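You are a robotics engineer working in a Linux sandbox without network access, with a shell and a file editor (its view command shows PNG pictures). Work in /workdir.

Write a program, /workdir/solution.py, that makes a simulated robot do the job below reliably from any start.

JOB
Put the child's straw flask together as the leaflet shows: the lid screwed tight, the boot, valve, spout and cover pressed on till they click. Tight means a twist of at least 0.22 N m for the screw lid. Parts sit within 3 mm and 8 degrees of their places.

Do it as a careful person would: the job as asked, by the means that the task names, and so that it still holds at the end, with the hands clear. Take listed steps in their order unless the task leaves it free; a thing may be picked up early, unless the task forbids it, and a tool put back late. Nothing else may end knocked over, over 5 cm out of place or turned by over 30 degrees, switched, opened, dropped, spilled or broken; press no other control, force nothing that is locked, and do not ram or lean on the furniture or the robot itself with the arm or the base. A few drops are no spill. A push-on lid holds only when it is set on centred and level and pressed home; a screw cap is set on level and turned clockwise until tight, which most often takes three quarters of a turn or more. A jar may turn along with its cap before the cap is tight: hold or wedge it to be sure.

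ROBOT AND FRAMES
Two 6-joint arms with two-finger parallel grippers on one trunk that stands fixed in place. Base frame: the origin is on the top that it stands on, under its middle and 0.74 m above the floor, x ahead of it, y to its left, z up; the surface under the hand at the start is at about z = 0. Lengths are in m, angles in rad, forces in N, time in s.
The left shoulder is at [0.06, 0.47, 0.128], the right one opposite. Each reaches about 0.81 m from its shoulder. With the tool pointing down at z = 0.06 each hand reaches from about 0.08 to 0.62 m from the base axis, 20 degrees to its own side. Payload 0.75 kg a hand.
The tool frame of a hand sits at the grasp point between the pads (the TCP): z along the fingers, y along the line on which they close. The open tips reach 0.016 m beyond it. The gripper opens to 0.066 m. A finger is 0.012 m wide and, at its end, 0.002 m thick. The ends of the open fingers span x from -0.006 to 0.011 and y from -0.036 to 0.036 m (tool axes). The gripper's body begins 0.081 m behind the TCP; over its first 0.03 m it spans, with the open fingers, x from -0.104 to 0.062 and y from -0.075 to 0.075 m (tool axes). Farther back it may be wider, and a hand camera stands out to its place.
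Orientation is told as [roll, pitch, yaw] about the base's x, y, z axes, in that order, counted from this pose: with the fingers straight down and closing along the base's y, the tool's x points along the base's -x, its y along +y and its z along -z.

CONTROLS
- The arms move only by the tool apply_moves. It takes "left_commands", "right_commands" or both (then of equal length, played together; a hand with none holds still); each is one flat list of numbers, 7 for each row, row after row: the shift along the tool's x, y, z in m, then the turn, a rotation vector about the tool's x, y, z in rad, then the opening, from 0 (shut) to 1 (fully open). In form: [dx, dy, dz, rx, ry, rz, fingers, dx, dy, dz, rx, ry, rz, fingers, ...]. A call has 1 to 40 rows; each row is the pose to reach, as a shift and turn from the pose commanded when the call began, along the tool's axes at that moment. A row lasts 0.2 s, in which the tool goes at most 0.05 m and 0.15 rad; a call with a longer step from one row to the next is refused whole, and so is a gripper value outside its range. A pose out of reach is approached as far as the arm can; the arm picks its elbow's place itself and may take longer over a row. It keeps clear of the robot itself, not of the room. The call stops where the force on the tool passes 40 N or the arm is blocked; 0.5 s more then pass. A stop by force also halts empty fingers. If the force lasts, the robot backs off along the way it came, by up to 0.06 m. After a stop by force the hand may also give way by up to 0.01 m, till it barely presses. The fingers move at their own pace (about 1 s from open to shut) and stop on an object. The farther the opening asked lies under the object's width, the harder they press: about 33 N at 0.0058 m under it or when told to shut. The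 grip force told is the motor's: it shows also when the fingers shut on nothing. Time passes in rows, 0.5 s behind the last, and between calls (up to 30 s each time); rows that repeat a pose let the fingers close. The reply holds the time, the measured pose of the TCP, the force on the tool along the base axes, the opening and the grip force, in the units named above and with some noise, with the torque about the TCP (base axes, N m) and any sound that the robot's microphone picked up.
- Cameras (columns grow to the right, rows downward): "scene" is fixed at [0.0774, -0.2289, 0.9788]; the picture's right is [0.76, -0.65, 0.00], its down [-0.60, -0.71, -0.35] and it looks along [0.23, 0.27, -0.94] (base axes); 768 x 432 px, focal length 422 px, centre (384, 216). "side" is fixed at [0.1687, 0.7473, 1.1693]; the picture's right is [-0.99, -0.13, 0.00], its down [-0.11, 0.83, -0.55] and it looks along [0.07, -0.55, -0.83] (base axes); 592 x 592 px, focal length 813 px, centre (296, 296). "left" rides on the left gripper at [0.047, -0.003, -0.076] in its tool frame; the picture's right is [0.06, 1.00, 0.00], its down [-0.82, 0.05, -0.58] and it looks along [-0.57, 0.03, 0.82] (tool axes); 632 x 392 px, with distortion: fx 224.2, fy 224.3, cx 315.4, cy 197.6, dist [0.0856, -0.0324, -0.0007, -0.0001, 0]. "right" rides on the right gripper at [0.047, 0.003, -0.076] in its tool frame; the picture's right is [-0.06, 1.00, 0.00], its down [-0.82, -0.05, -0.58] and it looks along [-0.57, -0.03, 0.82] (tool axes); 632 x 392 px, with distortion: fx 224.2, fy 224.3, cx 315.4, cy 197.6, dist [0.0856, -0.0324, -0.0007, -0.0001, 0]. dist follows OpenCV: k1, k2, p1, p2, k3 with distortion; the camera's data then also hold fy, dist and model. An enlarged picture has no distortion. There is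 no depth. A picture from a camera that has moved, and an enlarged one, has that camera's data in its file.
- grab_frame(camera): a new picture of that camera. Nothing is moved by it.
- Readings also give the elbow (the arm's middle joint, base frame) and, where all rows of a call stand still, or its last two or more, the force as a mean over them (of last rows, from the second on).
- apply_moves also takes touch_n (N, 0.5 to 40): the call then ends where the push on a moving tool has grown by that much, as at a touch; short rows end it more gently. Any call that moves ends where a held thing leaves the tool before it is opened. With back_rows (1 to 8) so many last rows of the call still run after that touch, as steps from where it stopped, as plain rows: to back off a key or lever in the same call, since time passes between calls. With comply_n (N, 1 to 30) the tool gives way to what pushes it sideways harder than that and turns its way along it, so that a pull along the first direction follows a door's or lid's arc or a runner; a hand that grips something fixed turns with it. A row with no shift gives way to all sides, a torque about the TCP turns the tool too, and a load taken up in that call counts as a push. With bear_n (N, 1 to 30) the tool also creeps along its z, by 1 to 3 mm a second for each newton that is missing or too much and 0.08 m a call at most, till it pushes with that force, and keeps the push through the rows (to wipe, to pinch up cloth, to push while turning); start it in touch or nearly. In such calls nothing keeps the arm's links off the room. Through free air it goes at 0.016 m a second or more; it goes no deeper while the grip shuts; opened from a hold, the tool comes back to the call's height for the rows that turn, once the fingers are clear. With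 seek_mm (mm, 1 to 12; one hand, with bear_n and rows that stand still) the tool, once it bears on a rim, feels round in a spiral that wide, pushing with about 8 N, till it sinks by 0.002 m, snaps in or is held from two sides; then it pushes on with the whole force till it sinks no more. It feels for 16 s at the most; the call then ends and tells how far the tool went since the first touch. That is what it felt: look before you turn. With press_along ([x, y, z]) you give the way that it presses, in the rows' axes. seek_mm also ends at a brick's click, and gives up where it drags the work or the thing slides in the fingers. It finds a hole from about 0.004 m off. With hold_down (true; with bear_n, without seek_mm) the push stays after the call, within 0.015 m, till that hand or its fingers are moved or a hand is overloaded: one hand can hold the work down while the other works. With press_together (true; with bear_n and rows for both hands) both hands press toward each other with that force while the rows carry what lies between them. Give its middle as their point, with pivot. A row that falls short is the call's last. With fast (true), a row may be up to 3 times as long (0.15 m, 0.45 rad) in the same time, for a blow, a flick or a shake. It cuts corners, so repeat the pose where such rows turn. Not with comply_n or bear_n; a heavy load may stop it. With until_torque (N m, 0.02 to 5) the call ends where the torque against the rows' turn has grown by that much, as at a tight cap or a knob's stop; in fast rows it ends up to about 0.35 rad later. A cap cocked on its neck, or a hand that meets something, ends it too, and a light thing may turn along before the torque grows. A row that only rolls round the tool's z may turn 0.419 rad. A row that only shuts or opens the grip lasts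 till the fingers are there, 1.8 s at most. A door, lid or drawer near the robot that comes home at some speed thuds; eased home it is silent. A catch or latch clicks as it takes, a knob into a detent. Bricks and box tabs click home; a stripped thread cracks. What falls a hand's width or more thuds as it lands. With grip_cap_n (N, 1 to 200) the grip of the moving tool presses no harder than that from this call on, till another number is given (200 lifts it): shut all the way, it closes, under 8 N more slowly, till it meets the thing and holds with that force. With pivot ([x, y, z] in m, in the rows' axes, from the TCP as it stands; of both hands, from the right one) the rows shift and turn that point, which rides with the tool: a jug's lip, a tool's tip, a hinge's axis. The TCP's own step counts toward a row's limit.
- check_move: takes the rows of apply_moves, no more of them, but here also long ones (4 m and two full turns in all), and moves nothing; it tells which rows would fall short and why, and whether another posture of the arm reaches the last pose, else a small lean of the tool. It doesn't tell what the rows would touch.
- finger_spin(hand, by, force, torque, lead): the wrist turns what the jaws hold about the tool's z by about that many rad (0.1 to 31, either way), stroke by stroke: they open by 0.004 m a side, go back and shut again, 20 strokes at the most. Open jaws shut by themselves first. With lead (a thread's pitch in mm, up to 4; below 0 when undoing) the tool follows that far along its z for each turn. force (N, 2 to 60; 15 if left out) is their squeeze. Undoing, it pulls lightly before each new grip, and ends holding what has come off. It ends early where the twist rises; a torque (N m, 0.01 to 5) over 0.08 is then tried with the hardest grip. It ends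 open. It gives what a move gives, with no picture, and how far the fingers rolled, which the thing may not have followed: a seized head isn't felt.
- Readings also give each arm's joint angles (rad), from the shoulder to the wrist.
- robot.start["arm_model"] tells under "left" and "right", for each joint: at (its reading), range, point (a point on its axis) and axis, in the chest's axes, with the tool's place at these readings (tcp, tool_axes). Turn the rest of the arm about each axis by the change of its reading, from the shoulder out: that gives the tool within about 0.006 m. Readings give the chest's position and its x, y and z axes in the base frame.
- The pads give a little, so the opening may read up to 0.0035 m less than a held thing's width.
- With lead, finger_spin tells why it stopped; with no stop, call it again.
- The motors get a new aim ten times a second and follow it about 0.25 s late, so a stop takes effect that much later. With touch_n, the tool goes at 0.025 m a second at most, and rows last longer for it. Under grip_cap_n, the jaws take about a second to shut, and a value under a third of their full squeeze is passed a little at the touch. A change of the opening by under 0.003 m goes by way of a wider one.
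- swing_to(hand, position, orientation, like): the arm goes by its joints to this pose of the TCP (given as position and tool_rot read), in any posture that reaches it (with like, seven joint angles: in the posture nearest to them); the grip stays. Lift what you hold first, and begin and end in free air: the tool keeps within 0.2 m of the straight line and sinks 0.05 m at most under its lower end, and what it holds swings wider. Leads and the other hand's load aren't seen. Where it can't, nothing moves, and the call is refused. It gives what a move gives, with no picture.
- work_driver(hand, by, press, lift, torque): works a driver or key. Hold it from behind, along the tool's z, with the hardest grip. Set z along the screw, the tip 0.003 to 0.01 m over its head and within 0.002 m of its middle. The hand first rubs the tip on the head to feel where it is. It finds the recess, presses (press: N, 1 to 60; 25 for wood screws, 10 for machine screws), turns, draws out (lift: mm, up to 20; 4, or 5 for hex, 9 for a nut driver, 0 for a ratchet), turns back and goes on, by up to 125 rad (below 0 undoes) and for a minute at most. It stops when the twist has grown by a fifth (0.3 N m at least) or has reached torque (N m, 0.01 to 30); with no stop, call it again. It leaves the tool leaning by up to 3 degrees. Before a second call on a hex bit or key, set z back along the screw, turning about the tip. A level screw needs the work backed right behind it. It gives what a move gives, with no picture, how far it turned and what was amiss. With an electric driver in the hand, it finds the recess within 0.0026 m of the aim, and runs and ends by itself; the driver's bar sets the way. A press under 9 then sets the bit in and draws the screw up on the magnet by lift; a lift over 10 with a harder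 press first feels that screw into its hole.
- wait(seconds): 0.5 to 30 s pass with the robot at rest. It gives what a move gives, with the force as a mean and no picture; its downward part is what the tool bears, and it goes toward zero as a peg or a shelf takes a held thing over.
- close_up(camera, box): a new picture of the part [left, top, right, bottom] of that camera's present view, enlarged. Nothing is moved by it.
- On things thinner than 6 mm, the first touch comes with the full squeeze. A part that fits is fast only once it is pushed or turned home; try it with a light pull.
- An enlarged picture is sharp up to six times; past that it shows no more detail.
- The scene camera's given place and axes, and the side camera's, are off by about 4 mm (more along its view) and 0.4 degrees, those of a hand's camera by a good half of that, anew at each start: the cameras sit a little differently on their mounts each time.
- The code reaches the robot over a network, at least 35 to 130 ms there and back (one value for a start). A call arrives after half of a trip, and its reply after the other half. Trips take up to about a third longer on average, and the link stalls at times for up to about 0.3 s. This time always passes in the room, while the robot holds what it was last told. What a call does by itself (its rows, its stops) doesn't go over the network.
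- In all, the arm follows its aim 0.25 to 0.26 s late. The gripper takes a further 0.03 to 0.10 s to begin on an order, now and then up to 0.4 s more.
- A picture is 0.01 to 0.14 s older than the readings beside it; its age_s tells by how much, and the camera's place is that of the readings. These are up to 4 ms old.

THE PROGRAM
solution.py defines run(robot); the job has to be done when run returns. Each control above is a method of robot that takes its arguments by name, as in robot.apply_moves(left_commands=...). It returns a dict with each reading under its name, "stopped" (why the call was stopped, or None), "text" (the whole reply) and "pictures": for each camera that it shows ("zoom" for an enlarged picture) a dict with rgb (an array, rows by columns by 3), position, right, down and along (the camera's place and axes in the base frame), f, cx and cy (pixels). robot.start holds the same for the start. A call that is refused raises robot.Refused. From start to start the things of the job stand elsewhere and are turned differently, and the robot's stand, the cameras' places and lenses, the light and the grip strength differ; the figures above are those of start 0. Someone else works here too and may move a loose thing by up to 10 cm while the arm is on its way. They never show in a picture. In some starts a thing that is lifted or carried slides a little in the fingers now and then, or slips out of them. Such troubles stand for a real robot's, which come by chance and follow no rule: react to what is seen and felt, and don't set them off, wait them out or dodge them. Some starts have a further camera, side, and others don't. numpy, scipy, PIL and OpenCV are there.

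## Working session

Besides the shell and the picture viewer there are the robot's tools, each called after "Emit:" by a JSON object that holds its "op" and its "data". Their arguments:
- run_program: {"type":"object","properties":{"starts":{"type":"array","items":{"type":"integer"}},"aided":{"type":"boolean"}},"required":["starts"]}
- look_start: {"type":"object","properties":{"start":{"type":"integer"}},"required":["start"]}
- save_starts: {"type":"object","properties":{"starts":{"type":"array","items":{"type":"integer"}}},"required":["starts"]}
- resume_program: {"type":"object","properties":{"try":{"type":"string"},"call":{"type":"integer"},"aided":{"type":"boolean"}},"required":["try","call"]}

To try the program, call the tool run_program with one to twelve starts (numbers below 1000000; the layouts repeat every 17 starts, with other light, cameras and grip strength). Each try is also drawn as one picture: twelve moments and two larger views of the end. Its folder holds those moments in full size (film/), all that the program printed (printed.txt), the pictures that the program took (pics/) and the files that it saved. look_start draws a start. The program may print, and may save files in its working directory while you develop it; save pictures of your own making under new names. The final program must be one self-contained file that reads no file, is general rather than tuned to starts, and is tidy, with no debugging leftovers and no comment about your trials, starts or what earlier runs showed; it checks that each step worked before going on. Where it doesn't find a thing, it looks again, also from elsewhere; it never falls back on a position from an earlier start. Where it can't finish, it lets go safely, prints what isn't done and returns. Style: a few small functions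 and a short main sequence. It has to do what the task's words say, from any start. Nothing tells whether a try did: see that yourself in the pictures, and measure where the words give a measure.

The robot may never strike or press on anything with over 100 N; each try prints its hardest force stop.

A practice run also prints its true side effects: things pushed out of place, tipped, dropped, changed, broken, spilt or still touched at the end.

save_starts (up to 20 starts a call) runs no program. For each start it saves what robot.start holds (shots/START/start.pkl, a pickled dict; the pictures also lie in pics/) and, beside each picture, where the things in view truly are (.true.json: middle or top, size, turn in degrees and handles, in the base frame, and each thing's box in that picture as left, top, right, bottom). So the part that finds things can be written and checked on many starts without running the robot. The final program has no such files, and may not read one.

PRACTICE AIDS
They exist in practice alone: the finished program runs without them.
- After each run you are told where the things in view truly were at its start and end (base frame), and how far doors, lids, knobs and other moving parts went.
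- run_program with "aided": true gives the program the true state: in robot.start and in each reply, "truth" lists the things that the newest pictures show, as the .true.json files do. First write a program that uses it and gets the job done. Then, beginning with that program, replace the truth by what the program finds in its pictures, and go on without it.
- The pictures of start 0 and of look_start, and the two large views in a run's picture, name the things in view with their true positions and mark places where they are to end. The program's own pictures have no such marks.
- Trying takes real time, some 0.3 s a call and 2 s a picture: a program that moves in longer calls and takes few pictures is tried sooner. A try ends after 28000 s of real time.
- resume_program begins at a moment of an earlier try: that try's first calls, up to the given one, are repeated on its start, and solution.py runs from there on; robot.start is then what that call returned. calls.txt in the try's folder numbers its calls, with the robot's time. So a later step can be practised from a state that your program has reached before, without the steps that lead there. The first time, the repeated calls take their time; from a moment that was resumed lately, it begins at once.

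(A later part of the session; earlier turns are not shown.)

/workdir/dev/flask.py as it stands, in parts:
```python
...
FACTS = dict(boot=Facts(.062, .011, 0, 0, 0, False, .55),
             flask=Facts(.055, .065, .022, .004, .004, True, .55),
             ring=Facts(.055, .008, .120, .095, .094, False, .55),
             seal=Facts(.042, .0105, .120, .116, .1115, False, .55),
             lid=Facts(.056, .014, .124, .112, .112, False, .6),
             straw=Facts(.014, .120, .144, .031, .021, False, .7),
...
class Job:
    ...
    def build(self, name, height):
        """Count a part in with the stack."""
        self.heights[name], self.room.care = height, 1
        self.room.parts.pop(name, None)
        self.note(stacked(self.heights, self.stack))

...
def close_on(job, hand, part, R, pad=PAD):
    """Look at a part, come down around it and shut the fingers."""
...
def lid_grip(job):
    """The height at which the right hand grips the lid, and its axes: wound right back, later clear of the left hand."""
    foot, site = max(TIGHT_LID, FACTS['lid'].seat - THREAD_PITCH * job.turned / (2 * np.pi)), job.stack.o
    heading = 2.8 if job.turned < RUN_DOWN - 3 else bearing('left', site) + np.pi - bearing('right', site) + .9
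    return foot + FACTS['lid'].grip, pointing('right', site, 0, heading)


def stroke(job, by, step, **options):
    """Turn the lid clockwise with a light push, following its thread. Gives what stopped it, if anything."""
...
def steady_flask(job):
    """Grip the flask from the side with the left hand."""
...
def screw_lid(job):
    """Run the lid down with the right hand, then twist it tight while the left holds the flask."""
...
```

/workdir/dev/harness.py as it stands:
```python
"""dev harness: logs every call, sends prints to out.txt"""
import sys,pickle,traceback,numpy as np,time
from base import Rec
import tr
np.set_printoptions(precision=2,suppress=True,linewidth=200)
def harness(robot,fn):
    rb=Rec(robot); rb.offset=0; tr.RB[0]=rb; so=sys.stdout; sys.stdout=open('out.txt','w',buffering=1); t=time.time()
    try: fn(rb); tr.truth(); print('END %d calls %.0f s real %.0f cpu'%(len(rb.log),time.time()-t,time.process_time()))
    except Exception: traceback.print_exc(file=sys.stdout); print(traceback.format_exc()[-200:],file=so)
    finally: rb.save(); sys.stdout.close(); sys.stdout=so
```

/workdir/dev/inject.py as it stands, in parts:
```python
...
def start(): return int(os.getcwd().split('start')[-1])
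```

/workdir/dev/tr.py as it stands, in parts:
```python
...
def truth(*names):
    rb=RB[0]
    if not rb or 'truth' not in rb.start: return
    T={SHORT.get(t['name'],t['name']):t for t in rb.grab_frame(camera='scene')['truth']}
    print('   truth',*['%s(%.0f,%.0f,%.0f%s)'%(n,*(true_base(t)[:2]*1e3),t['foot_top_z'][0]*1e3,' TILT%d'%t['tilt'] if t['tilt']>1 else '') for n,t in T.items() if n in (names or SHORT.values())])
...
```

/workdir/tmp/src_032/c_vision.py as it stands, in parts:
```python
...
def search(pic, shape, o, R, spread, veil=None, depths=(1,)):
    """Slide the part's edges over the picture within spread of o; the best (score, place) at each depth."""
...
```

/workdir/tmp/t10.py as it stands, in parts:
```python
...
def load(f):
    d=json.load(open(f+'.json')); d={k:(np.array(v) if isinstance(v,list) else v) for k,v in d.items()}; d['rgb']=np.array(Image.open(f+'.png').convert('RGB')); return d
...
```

```bash
cd /workdir && cat > tmp/l3.py <<'E'
import pickle,sys,re,glob,numpy as np
for d in sorted(sum([glob.glob('runs/%s_*'%r) for r in sys.argv[1:]],[])):
    t=open(d+'/out.txt').read(); i=t.find('STEP screw_lid')
    if i<0: continue
    s=t[i:]; L=pickle.load(open(d+'/log.pkl','rb'))
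    c0=int(re.search(r'SHUT c(\d+) right stack',s)[1]); cs=[int(x) for x in re.findall(r'stroke c(\d+)',s)][:2]
    P=lambda c:np.array(L[c][2]['right_position'])*1e3
    tr=[re.search(r'flask\((-?\d+),(-?\d+)',x) for x in (t[:i].split('truth')[-1],s.split('truth')[1] if 'truth' in s else '')]
    tr=[np.array([int(m[1]),int(m[2])]) if m else np.zeros(2) for m in tr]
    print(d[5:],P(c0)[:2].round(),*['%s %.1f'%((P(c)-P(c0)).round(1),L[c][2]['right_opening']*1e3) for c in (cs[0],cs[1]-1,cs[1])],'true',tr[1]-tr[0],'TILT' if 'TILT' in s[:s.find('STEP find')] else '')
E
python3 tmp/l3.py 029 031 032
```

```text
029_start10 [ 306. -158.] [-0.5 -0.5 -2.5] 53.9 [-3.2 -1.1 -3. ] 54.8 [-3.2 -1.1 -3.2] 54.8 true [-5  0] 
029_start103 [ 186. -165.] [-3.  -1.4 -2.9] 54.1 [-3.  -1.1 -1.7] 54.7 [-4.5 -2.6 -4.1] 54.7 true [-12   1] 
029_start11 [ 156. -195.] [ 0.4 -2.  -2.8] 54.8 [-0.4 -2.6 -1.9] 54.6 [-0.3 -3.6 -4.5] 54.6 true [-3 -6] 
029_start110 [200. -78.] [-1.5 -0.6 -2.7] 55.0 [-2.4 -0.6 -0.9] 54.2 [-4.4 -0.5 -3.8] 54.2 true [-7  0] 
029_start12 [ 271. -225.] [-1.2 -0.4 -2.3] 55.0 [-1.2 -1.  -3.6] 54.2 [-1.1 -1.2 -3.7] 54.2 true [ 0 -4] 
029_start13 [ 240. -123.] [-1.2 -0.4 -2.3] 54.1 [-2.2  0.  -2.6] 54.4 [-2.6 -0.9 -5.7] 54.4 true [-4 -3] 
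029_start14 [ 241. -102.] [-1.5 -0.8 -2.1] 54.7 [-2.1 -1.2 -1.5] 54.4 [-3.  -2.3 -3.7] 54.4 true [-7 -4] 
029_start4 [ 183. -175.] [-0.7 -2.2 -2.9] 54.5 [-1.3 -2.7  0.1] 54.8 [-1.2 -5.1 -2.6] 54.8 true [-3 -7] 
029_start6 [ 181. -126.] [-1.1 -2.6 -2.9] 54.7 [-1.2 -2.2 -0.8] 54.7 [-2.  -4.7 -3.5] 54.6 true [-5 -6] 
031_start120 [ 182. -160.] [-3.3 -1.1 -2.4] 53.8 [-4.3 -1.2 -2.2] 54.6 [-5.7 -2.5 -4.5] 54.6 true [-7 -3] 
031_start122 [ 268. -184.] [-1.8 -1.5 -2.3] 54.5 [-1.5 -1.  -2.5] 54.8 [-1.7 -2.2 -4.9] 54.8 true [-6 -3] 
031_start123 [ 182. -172.] [-0.8 -2.3 -2.9] 54.2 [-0.6 -2.1 -2.7] 54.2 [-1.7 -4.5 -5.3] 54.2 true [-3 -4] 
031_start124 [ 255. -180.] [-1.9 -1.  -2.4] 54.6 [-1.5 -0.1 -1.6] 54.1 [-3.  -1.3 -3.8] 54.1 true [-6 -3] 
031_start125 [ 177. -124.] [-0.6 -3.7 -2.7] 54.2 [-0.9 -3.4 -0.2] 55.1 [-0.7 -6.  -3.1] 55.1 true [-4 -7] 
031_start126 [176. -80.] [ 0.  -0.6 -2.5] 54.6 [-1.2 -1.2 -2.8] 54.5 [-1.1 -1.2 -2.8] 54.5 true [-2 -1] 
031_start127 [194. -72.] [-2.  -0.4 -1.9] 54.7 [-2.7 -0.1  1.6] 55.0 [-3.1  0.  -0.8] 55.0 true [-6 -1] 
031_start129 [ 306. -155.] [-0.8 -2.1 -2.5] 54.7 [-1.9 -1.4 -1.4] 54.1 [-4.1 -1.8 -3.7] 54.1 true [-8 -3] 
031_start130 [ 156. -192.] [-0.5 -2.6 -2.2] 54.2 [-1.3 -2.5 -2.3] 54.2 [-2.8 -4.4 -4.8] 54.2 true [-5 -7] 
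031_start131 [ 268. -229.] [-0.6 -2.4 -2.5] 54.0 [-0.4 -2.6 -1.5] 54.8 [-1.7 -3.4 -3.5] 54.8 true [-7 -1] 
032_start121 [ 204. -206.] [-0.7 -0.4 -2.8] 54.0 [-1.4  0.1 -2.4] 54.4 [-1.4 -1.  -5.5] 54.4 true [-3 -3] 
032_start132 [ 230. -134.] [-2.1 -0.8 -2.3] 54.6 [-3.1 -1.8 -1.3] 54.2 [-3.9 -3.7 -3.9] 54.2 true [-12   5] TILT
032_start133 [ 199. -121.] [ 1.6 -3.2 -2.5] 54.8 [ 1.  -4.9 -4.1] 54.1 [ 1.  -5.  -4.2] 54.1 true [-6 -2] TILT
032_start134 [ 193. -142.] [ 0.2 -1.4 -2.7] 54.8 [-0.3 -1.8 -4. ] 54.5 [-0.6 -3.  -6.3] 54.5 true [-2 -4] 
032_start135 [ 184. -185.] [ 0.8 -1.5 -2.6] 54.8 [ 0.5 -0.4 -1.5] 54.0 [ 0.5 -1.4 -4.7] 54.0 true [ 0 -3] 
032_start136 [ 196. -145.] [-0.2 -0.6 -2.7] 54.2 [ 0.2 -0.5 -4.4] 54.2 [ 0.1 -0.6 -4.5] 54.2 true [ 0 -1] 
032_start137 [ 170. -163.] [-0.5 -1.7 -2.6] 54.1 [ 3.8 15.7 -5.9] 54.0 [ 1.8 14.5 -8.4] 54.0 true [ 9 16] TILT
032_start139 [ 268. -184.] [-0.7 -2.5 -3.1] 54.3 [-0.9 -1.6 -3.5] 54.9 [-1.8 -4.  -6.1] 54.9 true [-6 -5] 
032_start140 [ 184. -166.] [-0.1 -2.3 -2.1] 54.6 [-0.1 -2.4 -3.3] 54.1 [-1.8 -3.7 -5.9] 54.1 true [-4 -5] 
032_start141 [ 256. -194.] [-0.1 -2.  -2.6] 54.7 [-1.  -1.5 -1.5] 54.9 [-2.  -2.7 -3.8] 54.9 true [-5  1] 
032_start142 [ 197. -121.] [-3.1 -0.1 -2.3] 54.6 [-3.5 -1.3 -4.4] 52.8 [-7.2 -3.4 -7.1] 46.8 true [-21   1] TILT
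032_start143 [178. -84.] [-0.4 -1.5 -2.7] 54.3 [ 0.  -0.9 -1. ] 54.9 [ 0.2 -2.1 -4.1] 54.9 true [-2 -3] 
```

```bash
cd /workdir && grep "STEP screw_lid" runs/032_start13[2367]/out.txt runs/032_start142/out.txt; cat > solution.py <<'E'
import sys,os; sys.path.insert(0,'/workdir/dev')
from harness import harness
import flask as F, tr, numpy as np
def go(rb):
    job=tr.load('/workdir/runs/032_start137/ck/screw_lid.pkl'); hand=job.right
    height,R=F.lid_grip(job); job.stack.facts=F.FACTS['lid']._replace(grip=height)
    F.close_on(job,hand,job.stack,R,F.LID_PAD)
    job.build('lid',.112); F.steady_flask(job)
    print('q',hand.q,job.left.q)
    rows=[x for k in range(1,20) for x in (0,0,0,0,0,.298*k,0.)]
    print(rb.check_move(right_commands=rows)['text'])
    for c in ('scene','side'):
        if c in rb.start['pictures'] or c=='scene': rb.grab_frame(camera=c)
    for k in range(6):
        r=F.stroke(job,.94,.143); print(r, rb.last['text'][:0]); rb.grab_frame(camera='scene'); tr.truth('boot','lid')
def run(robot): harness(robot,go)
E
```

```text
runs/032_start132/out.txt:== STEP screw_lid c182 t=273
runs/032_start133/out.txt:== STEP screw_lid c174 t=299
runs/032_start136/out.txt:== STEP screw_lid c175 t=307
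runs/032_start137/out.txt:== STEP screw_lid c216 t=368
runs/032_start142/out.txt:== STEP screw_lid c158 t=263
```

Emit:
{"op": "resume_program", "data": {"try": "runs/032_start137", "call": 216, "aided": true}}

```text
start 137: the program ran to its end; ended at 423 s after 38 calls; force stops 0; side effects: kid flask is still touched; kid lid is still touched; picture: runs/033_start137/film.png
truly, at the start (base frame, m): rubber flask boot middle [0.207, 0.075, 0.011], turned 77.0 degrees; carrying ring middle [0.1, 0.248, 0.005], turned 55.0 degrees; mouth seal middle [0.368, 0.238, 0.006], turned -77.0 degrees; drinking straw middle [0.347, -0.321, 0.07], turned 75.0 degrees; small steel flask middle [0.239, 0.392, 0.058], turned -58.0 degrees; screw lid middle [0.272, -0.083, 0.019], turned -91.0 degrees; air valve middle [0.43, -0.363, 0.006], turned -74.0 degrees; drinking spout middle [0.339, -0.027, 0.017], turned -1.0 degrees; spout cover middle [0.197, -0.279, 0.023], turned 47.0 degrees; straw holder middle [0.347, -0.321, 0.018], turned -99.0 degrees; straw flask leaflet middle [0.536, 0.058, 0.133], turned -91.0 degrees; round vase middle [0.61, -0.38, 0.095], turned -70.0 degrees
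truly, at the end (base frame, m): rubber flask boot middle [0.163, -0.165, 0.011], turned 77.0 degrees; carrying ring middle [0.147, -0.164, 0.099], turned 175.0 degrees; mouth seal middle [0.163, -0.165, 0.118], turned -27.0 degrees; drinking straw middle [0.347, -0.321, 0.07], turned 75.0 degrees; small steel flask middle [0.163, -0.165, 0.062], turned -125.0 degrees; screw lid middle [0.163, -0.165, 0.128], turned -36.0 degrees; air valve middle [0.43, -0.363, 0.006], turned -74.0 degrees; drinking spout middle [0.339, -0.027, 0.017], turned -1.0 degrees; spout cover middle [0.197, -0.279, 0.023], turned 47.0 degrees; straw holder middle [0.347, -0.321, 0.018], turned -99.0 degrees; straw flask leaflet middle [0.536, 0.058, 0.133], turned -91.0 degrees
```

```bash
cd /workdir; cat solution.py; cat runs/033_start137/out.txt | cut -c1-260 | head -80
```

```text
import sys,os; sys.path.insert(0,'/workdir/dev')
from harness import harness
import flask as F, tr, numpy as np
def go(rb):
    job=tr.load('/workdir/runs/032_start137/ck/screw_lid.pkl'); hand=job.right
    height,R=F.lid_grip(job); job.stack.facts=F.FACTS['lid']._replace(grip=height)
    F.close_on(job,hand,job.stack,R,F.LID_PAD)
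    job.build('lid',.112); F.steady_flask(job)
    print('q',hand.q,job.left.q)
    rows=[x for k in range(1,20) for x in (0,0,0,0,0,.298*k,0.)]
    print(rb.check_move(right_commands=rows)['text'])
    for c in ('scene','side'):
        if c in rb.start['pictures'] or c=='scene': rb.grab_frame(camera=c)
    for k in range(6):
        r=F.stroke(job,.94,.143); print(r, rb.last['text'][:0]); rb.grab_frame(camera='scene'); tr.truth('boot','lid')
def run(robot): harness(robot,go)
 look#1 c218 r stack 0.83 [-0.4,1.1,-1.0,-1.3,-6.3] s14 chi 2.0
 look#2 c220 r stack 0.88 [-0.2,-0.3,-0.5,0.6,-0.3] s4 chi 1.5
  settle x3 last [-0.3,-0.2,-1.3]
 SHUT c223 right stack [172.0,-160.0,-0.0] pitch 0.00 q6 -2.8 F[0.1, 1.8, 11.8] T[-0.31, 0.02, -0.02] open 54.5 grip 33  
 look#3 c227 l stack 0.77 [-1.1,-1.2,2.6,4.0,25.1] s26 chi 6.8
 look#4 c229 l stack 0.86 [0.7,0.6,0.3,9.3,6.5] s6 chi 3.1
  settle x2 last [-1.2,-0.1,-1.2]
 look#5 c231 l stack 0.81 [-0.2,1.3,-0.5,1.9,2.1] s4 chi 4.8
q [ 1.27 -0.06  1.96 -0.07  1.24 -2.76] [-1.42  0.71  1.72 -0.01 -0.79 -0.13]
every row is in reach
  settle x2 last [-0.6,-0.2,0.8]
 stroke c236 0.93 q6 -1.83 z 136.4 F[0.1, 1.9, 3.9] T[0.08, -0.06, 0.09] open 54.5 grip 33  
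None 
   truth boot(164,-164,0) lid(164,-164,111)
 stroke c239 1.86 q6 -0.90 z 136.2 F[0.3, 3.6, 2.6] T[0.04, -0.11, 0.03] open 54.5 grip 33  
None 
   truth boot(164,-164,0) lid(164,-164,111)
 stroke c242 2.79 q6 0.03 z 135.8 F[0.1, 2.9, 0.5] T[0.14, -0.12, 0.07] open 54.5 grip 33  
None 
   truth boot(163,-164,0) lid(163,-165,111)
 stroke c245 3.72 q6 0.96 z 135.1 F[3.0, 5.1, 4.8] T[0.05, 0.05, 0.03] open 54.5 grip 33  
None 
   truth boot(163,-164,0) lid(163,-165,110)
 stroke c248 4.64 q6 1.88 z 134.6 F[1.0, 2.8, 3.6] T[0.22, -0.14, 0.08] open 54.5 grip 32  
None 
   truth boot(163,-165,0) lid(163,-165,110)
 stroke c251 5.57 q6 2.81 z 133.9 F[0.7, 2.7, 6.5] T[0.02, -0.18, 0.06] open 54.5 grip 32  
None 
   truth boot(163,-165,0) lid(163,-165,109)
   truth boot(163,-165,0) ring(164,-165,94) seal(163,-165,112) straw(347,-321,5) flask(163,-165,4) lid(163,-165,109) valve(430,-363,0) spout(339,-27,0) cover(197,-279,0)
END 39 calls 158 s real 8 cpu
```

```bash
cd /workdir; wc -l src/*.py; cat src/i_steps.py
```

```text
   74 src/a_head.py
  178 src/b_shapes.py
  262 src/c_vision.py
  202 src/d_arm.py
  169 src/e_hand.py
  156 src/f_room.py
   88 src/g_find.py
  210 src/h_plan.py
  546 src/i_steps.py
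 1885 total

# ---------------------------------------------------------------- keeping track

ORDER = ('flask', 'ring', 'seal', 'lid', 'straw', 'valve', 'spout', 'cover')
LOOKOUTS = ((.28, .47, -1.2), (.28, .47, -.2), (.25, .15, 0), (.25, .15, -1.6), (.25, .15, -2.8), (.25, .15, 1.5))


class Job:
    """The two hands, the cameras, what is known of the table, and how far the flask is put together."""

    def __init__(self, robot):
        self.left, self.right = self.hands = [Hand(robot, side) for side in ('left', 'right')]
        self.cameras = [Camera(robot, name) for name in ('scene', 'side') if name in robot.start['pictures']]
        self.mishaps = Trouble, robot.Refused, cv2.error, ValueError
        self.room, self.heights, self.site, self.turned = Room(), {}, None, 0.
        self.stack = stacked({}, Part('boot'))
        self.out, self.upset = list(self.hands), False

    def build(self, name, height):
        """Count a part in with the stack."""
        self.heights[name], self.room.care = height, 1
        self.room.parts.pop(name, None)
        self.note(stacked(self.heights, self.stack))

    def note(self, part):
        """Enter where a part now stands."""
        self.room.add(part, .012 if self.upset else .028)
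        if part.name == 'stack':
            self.stack = part

    def note_aloft(self, part):
        part.aloft, part.doubt = True, .005
        self.note(part)

    def use(self, hand):
        """Make way for this hand."""
        for other in self.out:
            if other is not hand:
                travel(self.room, other, *lookout(other, *LOOKOUTS[0]))
        self.out = [hand] if hand else []


def lookout(hand, x, y, azimuth):
    """A high pose from which a hand looks this way; the place and way are the left hand's, mirrored for the right."""
    mirror = 1 if hand.side == 'left' else -1
    return np.array([x, y * mirror, .32]), rz(azimuth * mirror) @ ry(np.pi)


def get_ready(job):
    """Take both hands out of the fixed cameras' view, and find how their own cameras sit."""
    for hand in job.hands:
        hand.glide(*lookout(hand, *LOOKOUTS[0]))
        hand.seat_camera()
    job.out = []


def cameras(job):
    """Cameras to look with: the fixed ones, then the hands' from one place after another."""
    yield from job.cameras
    for place in LOOKOUTS:
        for hand in job.hands:
            p, R = lookout(hand, *place)
            if not hand.held and reaches(hand.side, p, R):
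                job.use(hand)
                hand.grip = 1.
                travel(job.room, hand, p, R)
                for part in [part for part in job.room.parts.values() if part.facts and hand.faces(part, p, R)][:3]:
                    hand.watch(part)
                    hand.look()
                yield hand
                if place == LOOKOUTS[2]:
                    yield job.cameras[0]


def spy(job, camera, pic, part):
    """Find a part in a camera's wide picture and note it. True if it was found."""
    seen = recognise(camera, pic, part, job.room, job.upset)
    if seen:
        seen.doubt = .012 if camera in job.hands else .006
        job.note(seen)
        if seen.name == 'straw' and seen.upright() and not seen.aloft:
            job.note(Part('holder', seen.o * [1, 1, 0], shape=HOLDER))
    return bool(seen)


def survey(job):
    """Find the stack and all loose parts afresh."""
    job.use(None)
    held = [hand.held.name for hand in job.hands if hand.held]
    wanted = [part for part in [job.stack, *(Part(name) for name in ORDER if name not in job.heights)] if part.name not in held]
    for camera in cameras(job):
        pic = camera.picture()
        wanted = [part for part in wanted if not spy(job, camera, pic, part)]
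        if not wanted:
            return
    raise Trouble('cannot find: ' + ', '.join(part.name for part in wanted))


# ---------------------------------------------------------------- picking up and putting down

def glance(job, hand, p, R):
    """Go to (p, R) and look at the watched part. True if it is there."""
    travel(job.room, hand, p, R)
    return hand.look(job.room.near(hand.part, .15))


def approach(job, hand, part, R):
    """Look at a part from well over it, then from near by; where it has gone, look about."""
    hand.grip, before = 1., copy(part)
    hand.watch(part)
    far = viewpoints(job.room, hand, part, R)
    if not (any(glance(job, hand, p, R) for p in far[:2])
            and any(glance(job, hand, p, R) for p in viewpoints(job.room, hand, part, R, .013)[:2] + far[:1])):
        job.upset = True
        raise (Moved if spy(job, hand, hand.picture(), part) else Trouble)(f'the {part.name} is not where it was')
    shift = (part.o - before.o) * [1, 1, 0]
    for other in job.room.near(part, .15):
        if other.doubt == before.doubt > part.doubt and np.linalg.norm(shift) < .02:
            other.o = other.o + shift                      # the camera that placed both was off by the same
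    return between(before.R[:, 2], part.R[:, 2]) @ R


def shut_on(hand, width, name):
    hand.fingers(0)
    if not -.005 < hand.opening - width < .003:
        raise Trouble(f'the fingers missed the {name}')


def close_on(job, hand, part, R, pad=PAD):
    """Look at a part, come down around it and shut the fingers."""
    job.use(hand)
    R = approach(job, hand, part, R)
    p, hand.grip = grip_point(part, R) + R @ (PAD - pad), opening_for(part) / FULL_OPENING
    hand.settle(np.r_[p[:2], hovering(part, R)[2]], R, PAD, .001, .003)
    hand.glide(p + UP * .001, R, .01)
    hand.settle(p, R, PAD, .0013, .0015)
    shut_on(hand, part.facts.width, part.name)
    trace('shut', hand, part)


def pick(job, part, grasp):
    close_on(job, grasp.hand, part, grasp.R)
    part.aloft, grasp.hand.heard = False, ''
    grasp.hand.take_hold(job.room.parts.pop(part.name))


def check_hold(hand):
    """Measure the held part again, and make sure that it is there."""
    if not hand.measure_hold() and not hand.holds():
        raise Trouble(f'the {hand.held.name} has left the fingers')


def let_go(hand):
    part, hand.held = hand.carried(), None
    hand.relax()
    hand.fingers(part.facts.width + .012)
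    return part


def put_down(job, hand, spot):
    """Put the held part on the table as spot is."""
    axis, R = spot.R[:, 2], first(table_puts(job.room, hand, hand.held, spot), f'the {spot.name} cannot be put down')
    travel(job.room, hand, *hand.tool_for(spot.o + UP * .035, axis, R))
    check_hold(hand)
    p, R = hand.tool_for(spot.o, axis, R)
    hand.glide(p + UP * .003, R, .01)
    hand.settle(p, R, hand.held.o, .004, .002)
    part = let_go(hand)
    part.doubt = .005
    job.note(part.aligned(np.r_[part.o[:2], spot.o[2]], axis))


def move(job, part, good, depth=2):
    """Carry a part to a good spot or, where no hand gets at it, carry off what is in the way. True if anything was moved."""
    good = lru_cache(None)(good)
    for spots in spots_for(job.room, part, job.site):
        for grasp, spot in routes(job.room, job.hands, part, spots):
            if good(spot):
                pick(job, part, grasp)
                put_down(job, grasp.hand, spot)
                return True
    others = blockers(job.room, job.hands, part) if depth else []
    return any(move(job, other, lambda spot: gets_at(job.room.but(spot, without=others), job.hands, part), depth - 1) for other in others)


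def make_way(job, part, good=None):
    """Move a part, to a good spot if it can be; where nothing can be done, plan with less care from now on."""
    if not (good and move(job, part, good) or move(job, part, bool)):
        job.room.care /= 2
        raise Trouble(f'no hand gets at the {part.name}')


def clear_site(job):
    """Have the stack stand where both arms can work on it, with nothing in their way."""
    for _ in range(10):
        if job.site is None or apart(job.site, job.stack.o) > .02:
            job.site = first(sites(job.room, job.stack), 'there is no room to work')
        in_the_way = crowd(job.room, job.site) if job.stack.peg is None else []
        trace('site', job.site, [part.name for part in in_the_way])
        if not in_the_way and job.stack.upright() and apart(job.site, job.stack.o) < .02:
            return
        make_way(job, in_the_way[0] if in_the_way else job.stack)
    raise Trouble('the place for the work does not come clear')


def leads_on(job, spot):
    """Whether a part could go on the stack from this spot or, if it lies there, be stood up."""
    room = job.room.but(spot)
    if spot.upright() or spot.name == 'straw':
        return any(routes(room, [job.right], spot))
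    return any(routes(room, job.hands, spot, list(free_spots(room, spot, job.site))))


def fetch(job, name):
    """Get a part into the right hand so that it can go on the stack; by way of other spots if need be."""
    for _ in range(6):
        if not job.room.parts[name].aloft:
            clear_site(job)
        part = job.room.parts[name]
        for grasp, _ in routes(job.room, [job.right], part):
            return pick(job, part, grasp)
        make_way(job, part, partial(leads_on, job))
    job.room.care /= 2
    raise Trouble(f'no hand can bring the {name}')


# ---------------------------------------------------------------- putting a part on

def find_peg(job, hand):
    """How well the hand's last view shows the lid's peg in each direction."""
    veil = hand.veil(hand.view, [job.stack, *([hand.carried()] if hand.held else [])])
    return peg_scores(hand.view, job.stack, circle(PEG_OFFSET, 180) + UP * FACTS['valve'].seat, veil)


def study(job, poses, with_peg):
    """Look at the stack with the right hand from these poses until it has been seen twice."""
    hand, stack, scores = job.right, job.stack, []
    job.use(hand)
    hand.watch(stack)
    for i, (p, R) in enumerate(poses):
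        travel(job.room, hand, p, R)
        if hand.held and i == 0:
            check_hold(hand)
        if hand.look(job.room.near(stack, .15)):
            scores.append(find_peg(job, hand) if with_peg else 0)
        if len(scores) == 2:
            break
    else:
        raise Trouble('the flask is not where it was')
    if with_peg:
        scores = np.convolve(np.tile(np.nan_to_num(scores, nan=.4).mean(0), 3), [.25, .5, .25], 'same')[180:360]
        best, rival = scores.max(), np.roll(scores, -scores.argmax())[12:-12].max()
        trace('peg', scores.argmax() * 2, best.round(2), rival.round(2))
        if best > rival + .12:
            stack.peg = stack.R @ circle(1, 180)[scores.argmax()]


def overlooking(job, part, up=.063):
    """Poses from which the empty right hand sees a part on the stack."""
    for R in job.right.pose()[1], pointing('right', part.o), pointing('right', part.o, 0, 2):
        for p in viewpoints(job.room, job.right, part, R, up):
            yield p, R


def find_lid_peg(job):
    """Look at the screwed lid from two sides, and find its peg."""
    job.right.grip = 1.
    for start in (1, 3, 5):
        study(job, islice(overlooking(job, job.stack, .04), start, start + 4), True)
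        if job.stack.peg is not None:
            return
    raise Trouble("the lid's peg is not seen")


def line_up(job):
    """Bring the held part just over its place on the stack; gives the tool's axes."""
    hand, stack, name = job.right, job.stack, job.right.held.name
    top = stack.shape.height + HEADROOM
    for _ in range(2):
        R = first(stack_puts(job.room, hand, hand.held), f'the {name} cannot be put on as it is held')
        study(job, (hand.tool_for(side_views(stack.at(top + up), R)[i], UP, R) for up in (0, .025) for i in (0, 1)), name == 'valve')
        if suits(hand.held, R, stack):
            break
    travel(job.room, hand, *hand.tool_for(seat_on(stack, name, top - .01), stack.R[:, 2], R))
    check_hold(hand)
    if hand.held.shape.radius < .015:
        hand.look()
    hand.settle(*hand.tool_for(seat_on(stack, name, hand.held.facts.entry + .004), stack.R[:, 2], R), hand.held.o, .0006, .002)
    return R


def lower(job, R):
    """Let the held part down into its place and press it home if it clicks. False if it hangs up on the way."""
    hand, stack, name, facts = job.right, job.stack, job.right.held.name, job.right.held.facts
    hand.heard = ''
    for height in sorted({max(facts.entry - .007, facts.release), facts.release}, reverse=True):
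        p, R = hand.tool_for(seat_on(stack, name, height), stack.R[:, 2], R)
        hand.glide(p, R, .004 if facts.entry - height < .03 else .008)
        for _ in range(2):
            if hand.miss(p, R, hand.held.o)[2] < -.002 and not hand.clicked():
                hand.glide(p, R, .004)
        trace('lower', hand, height, hand.miss(p, R, hand.held.o))
        if hand.miss(p, R, hand.held.o)[2] < -.0042 and not hand.clicked():
            return False
    for newtons in (8, 14, 20) if facts.clicks else ():
        if not hand.clicked():
            hand.press(hand.carried().o, newtons)
            trace('lower', hand, newtons, hand.miss(p, R, hand.held.o))
    return True


def push_home(hand, part):
    """Press on top of a part with the fingertips until it clicks."""
    top, tip, (p, R) = part.at(part.shape.height), np.array([.003, 0, .016]), hand.pose()
    hand.glide(np.r_[p[:2], top[2] + .03], R, .01)
    hand.fingers(.036 if part.name == 'flask' else 0)
    straight = between(R[:, 2], -UP) @ R
    R = straight if reaches(hand.side, top + UP * .04, straight) else R
    hand.settle(top + UP * .005 - R @ tip, R, tip, .001, .003)
    hand.glide(top - R @ tip, R, .002)
    for newtons in (15, 24, 32):
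        if not hand.clicked():
            hand.press(top, newtons)
            trace('lower', hand, newtons, hand.miss(top - R @ tip, R, tip))


def set_on(job):
    """Put the part that the right hand holds on the stack, let go of it, and see to its click."""
    hand, facts, name = job.right, job.right.held.facts, job.right.held.name
    if not any(lower(job, line_up(job)) for _ in range(3)):
        raise Trouble(f'the {name} hangs up')
    part = let_go(hand).aligned(seat_on(job.stack, name, facts.seat), job.stack.R[:, 2])
    job.note_aloft(part)
    if facts.clicks and not hand.clicked():
        push_home(hand, part)


def in_place(seen, wanted, eye):
    """Whether a part is seen where it is wanted; the thinner it is, the less its distance from the eye counts."""
    off, sight = seen.at(seen.facts.grip) - wanted.at(seen.facts.grip), unit(seen.at(seen.facts.grip) - eye)
    off = off - sight * (off @ sight) * (1 - seen.shape.radius / .035)
    trace('sits', seen.name, (off * 1e3).round(1), np.degrees(np.arccos(min(1, seen.R[:, 2] @ wanted.R[:, 2]))).round(1))
    return np.linalg.norm(off) < .0035 and seen.R[:, 2] @ wanted.R[:, 2] > np.cos(.08)


def sits(job, part, height):
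    """Whether the right hand sees a part in its place, at this height, on the rest of the stack. Notes where it is."""
    hand, rest, last = job.right, stacked({name: z for name, z in job.heights.items() if name != part.name}, job.stack), None
    job.use(hand)
    hand.grip = 1.
    hand.watch(rest)
    for p, R in islice(overlooking(job, part), 5):
        travel(job.room, hand, p, R)
        hand.look([part, *job.room.near(rest, .15)])
        job.stack.o, wanted = rest.o, part.aligned(rest.at(height), rest.R[:, 2])
        seen = hand.measure(wanted, .008, .06, [rest]) or hand.measure(wanted, .02, .15, [rest])
        if seen and in_place(seen, wanted, hand.placed(hand.lens)['position']):
            return True
        last = seen or last
    if not last:
        job.room.parts.pop(part.name, None)
        raise Trouble(f'the {part.name} is not seen on the flask')
    part.o, part.R = last.o, last.R
    return False


def mount(job, name):
    """Put one part in its place on the stack; if it does not end up home, take it off and do it again."""
    facts = FACTS[name]
    for _ in range(4):
        part = job.room.parts.get(name)
        if part and part.aloft and (job.right.clicked() if facts.clicks else sits(job, part, facts.seat)):
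            if name == 'ring':
                job.stack.R = part.aligned(part.o, job.stack.R[:, 2]).R
            return job.build(name, facts.seat)
        if not job.right.held:
            fetch(job, name)
        set_on(job)
    raise Trouble(f'the {name} is not home')


# ---------------------------------------------------------------- screwing the lid

THREAD_PITCH, RUN_DOWN = .003, 11.4                        # m per turn; rad that one hand turns the lid by itself
TIGHT_ENOUGH, TIGHT_AIM = .3, .4                           # N m as read, friction included
LID_PAD = PAD * [.3, 1, 1]


def lid_grip(job):
    """The height at which the right hand grips the lid, and its axes: wound right back, later clear of the left hand."""
    foot, site = max(TIGHT_LID, FACTS['lid'].seat - THREAD_PITCH * job.turned / (2 * np.pi)), job.stack.o
    heading = 2.8 if job.turned < RUN_DOWN - 3 else bearing('left', site) + np.pi - bearing('right', site) + .9
    return foot + FACTS['lid'].grip, pointing('right', site, 0, heading)


def stroke(job, by, step, **options):
    """Turn the lid clockwise with a light push, following its thread. Gives what stopped it, if anything."""
    hand = job.right
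    (p, R), start = hand.pose(), hand.q
    rest = hand.resting_aim() + hand.strain(p, -UP * 9)
    way = hand.solve(p - UP * THREAD_PITCH * by / (2 * np.pi), R) - start + [0, 0, 0, 0, 0, by]
    n = int(by / step) + 1
    hand.send([rest + way * k / n for k in range(1, n + 1)], **options)
    job.turned += hand.q[5] - start[5]
    job.stack.o = (hand.pose()[0] + hand.pose()[1] @ LID_PAD) * [1, 1, 0]
    trace('stroke', hand, job.turned)
    return hand.stopped


def regrip(job):
    """Let go of the lid, wind the wrist back and grip again."""
    hand, (height, R) = job.right, lid_grip(job)
    p = job.stack.at(height) - R @ LID_PAD
    hand.relax()
    hand.fingers(FULL_OPENING)
    hand.follow(sweep([hand.q, hand.solve(p + UP * .003, hand.pose()[1]), hand.solve(p + UP * .003, R)]))
    hand.settle(p, R, LID_PAD, .001, .002)
    shut_on(hand, FACTS['lid'].width, 'lid')


def steady_flask(job):
    """Grip the flask from the side with the left hand."""
    hand, stack = job.left, copy(job.stack)
    hand.grip, job.out = 1., list(job.hands)
    hand.watch(stack)
    R, places = steadying(stack.o)
    seen = glance(job, hand, places[0], R)
    hand.glide(steadying(stack.o)[1][1], R)
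    if not hand.look() and not seen:
        raise Trouble('the left hand does not see the flask')
    hand.settle(steadying(stack.o)[1][2], R, PAD, .0015, .003)
    hand.look()
    hand.settle(steadying(stack.o)[1][3], R, PAD, .0015, .003)
    shut_on(hand, FACTS['flask'].width, 'flask')


def tighten(job):
    """Turn on in small steps until the wrist reads the full twist; gives the highest reading."""
    hand, highest = job.right, 0
    for _ in range(10):
        hand.send([hand.aim + [0, 0, 0, 0, 0, .012 * min(k, 3)] for k in range(1, 8)])
        highest = max(highest, abs(hand.torque[2]))
        trace('stroke', hand, job.turned)
        if highest > TIGHT_AIM:
            break
    return highest


def screw_lid(job):
    """Run the lid down with the right hand, then twist it tight while the left holds the flask."""
    clear_site(job)
    height, R = lid_grip(job)
    job.stack.facts = FACTS['lid']._replace(grip=height)
    close_on(job, job.right, job.stack, R, LID_PAD)
    while job.turned < RUN_DOWN - 3:
        if stroke(job, min(5.65, RUN_DOWN - job.turned), .143):
            raise Trouble('the lid does not turn')
        regrip(job)
    job.build('lid', TIGHT_LID)
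    steady_flask(job)
    for _ in range(9):
        if stroke(job, 1.8, .046, until_torque=.15) and tighten(job) > TIGHT_ENOUGH:
            break
        regrip(job)
    else:
        raise Trouble('the lid does not come tight')
    withdraw(job)
    if not sits(job, Part('lid', job.stack.at(TIGHT_LID)), TIGHT_LID):
        raise Trouble('the lid is not all the way down')


# ---------------------------------------------------------------- the job

def withdraw(job):
    """Open the empty hands that are out, and take them back from what they were at."""
    for hand in (hand for hand in (job.right, job.left) if hand in job.out):
        hand.relax()
        if hand.held and not hand.holds():
            lost, hand.held = hand.held, None
            if lost.name != 'stack':
                job.note_aloft(lost.placed(job.stack.at(lost.facts.seat), job.stack.R))     # the first place to look
        if not hand.held:
            hand.fingers(max(hand.grip * FULL_OPENING, hand.opening + .02))
        p, R = hand.pose()
        if R[2, 2] > -.2:
            hand.follow(hand.line(p - R[:, 2] * .09 + UP * .015, R, .015))
        elif p[2] < .2 and allowed(joints_for(hand.side, p + UP * .04, R)):
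            hand.glide(p + UP * .04, R, .015)


def set_aside(job, hand):
    """Put down what a hand still holds: standing if it can, else lying."""
    job.use(hand)
    check_hold(hand)
    part = hand.carried()
    spots = chain(*spots_for(job.room, part, job.site), free_spots(job.room, part, job.site))
    put_down(job, hand, first((spot for spot in spots if table_puts(job.room, hand, hand.held, spot)), f'no room for the {part.name}'))


def recover(job):
    """Draw back, look at the table afresh, and empty the hands; only a straw that can still go on is kept."""
    withdraw(job)
    survey(job)
    for hand in job.hands:
        if hand.held and not (hand is job.right and hand.held.name == 'straw' and stack_puts(job.room, hand, hand.held)):
            set_aside(job, hand)


def attempt(job, step, *args):
    """Do a step; where it goes wrong, recover and try again."""
    trace('step', job, step.__name__, args)
    trouble = None
    for _ in range(8):
        try:
            if trouble and not isinstance(trouble, Moved):
                recover(job)
            return step(job, *args)
        except job.mishaps as mishap:
            print(mishap)
            trace('trouble', job)
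            trouble, job.upset = mishap, True
    raise Trouble(f'gave up: {trouble}')


def finish(job):
    """Let go of anything still held, on the table, and take both hands clear."""
    for hand in job.hands:
        if hand.held:
            set_aside(job, hand)
    job.use(None)


def run(robot):
    job = Job(robot)
    steps = [(get_ready,), (survey,), *((mount, name) for name in ORDER[:4]),
             (screw_lid,), (find_lid_peg,), *((mount, name) for name in ORDER[4:])]
    try:
        while steps:
            attempt(job, *steps[0])
            steps.pop(0)
    except Trouble as trouble:
        print(f'{trouble}. Not done:', ', '.join(' '.join([step.__name__, *args]) for step, *args in steps))
    try:
        attempt(job, finish)
    except Trouble as trouble:
        print(f'{trouble}. The hands are not clear.')
```

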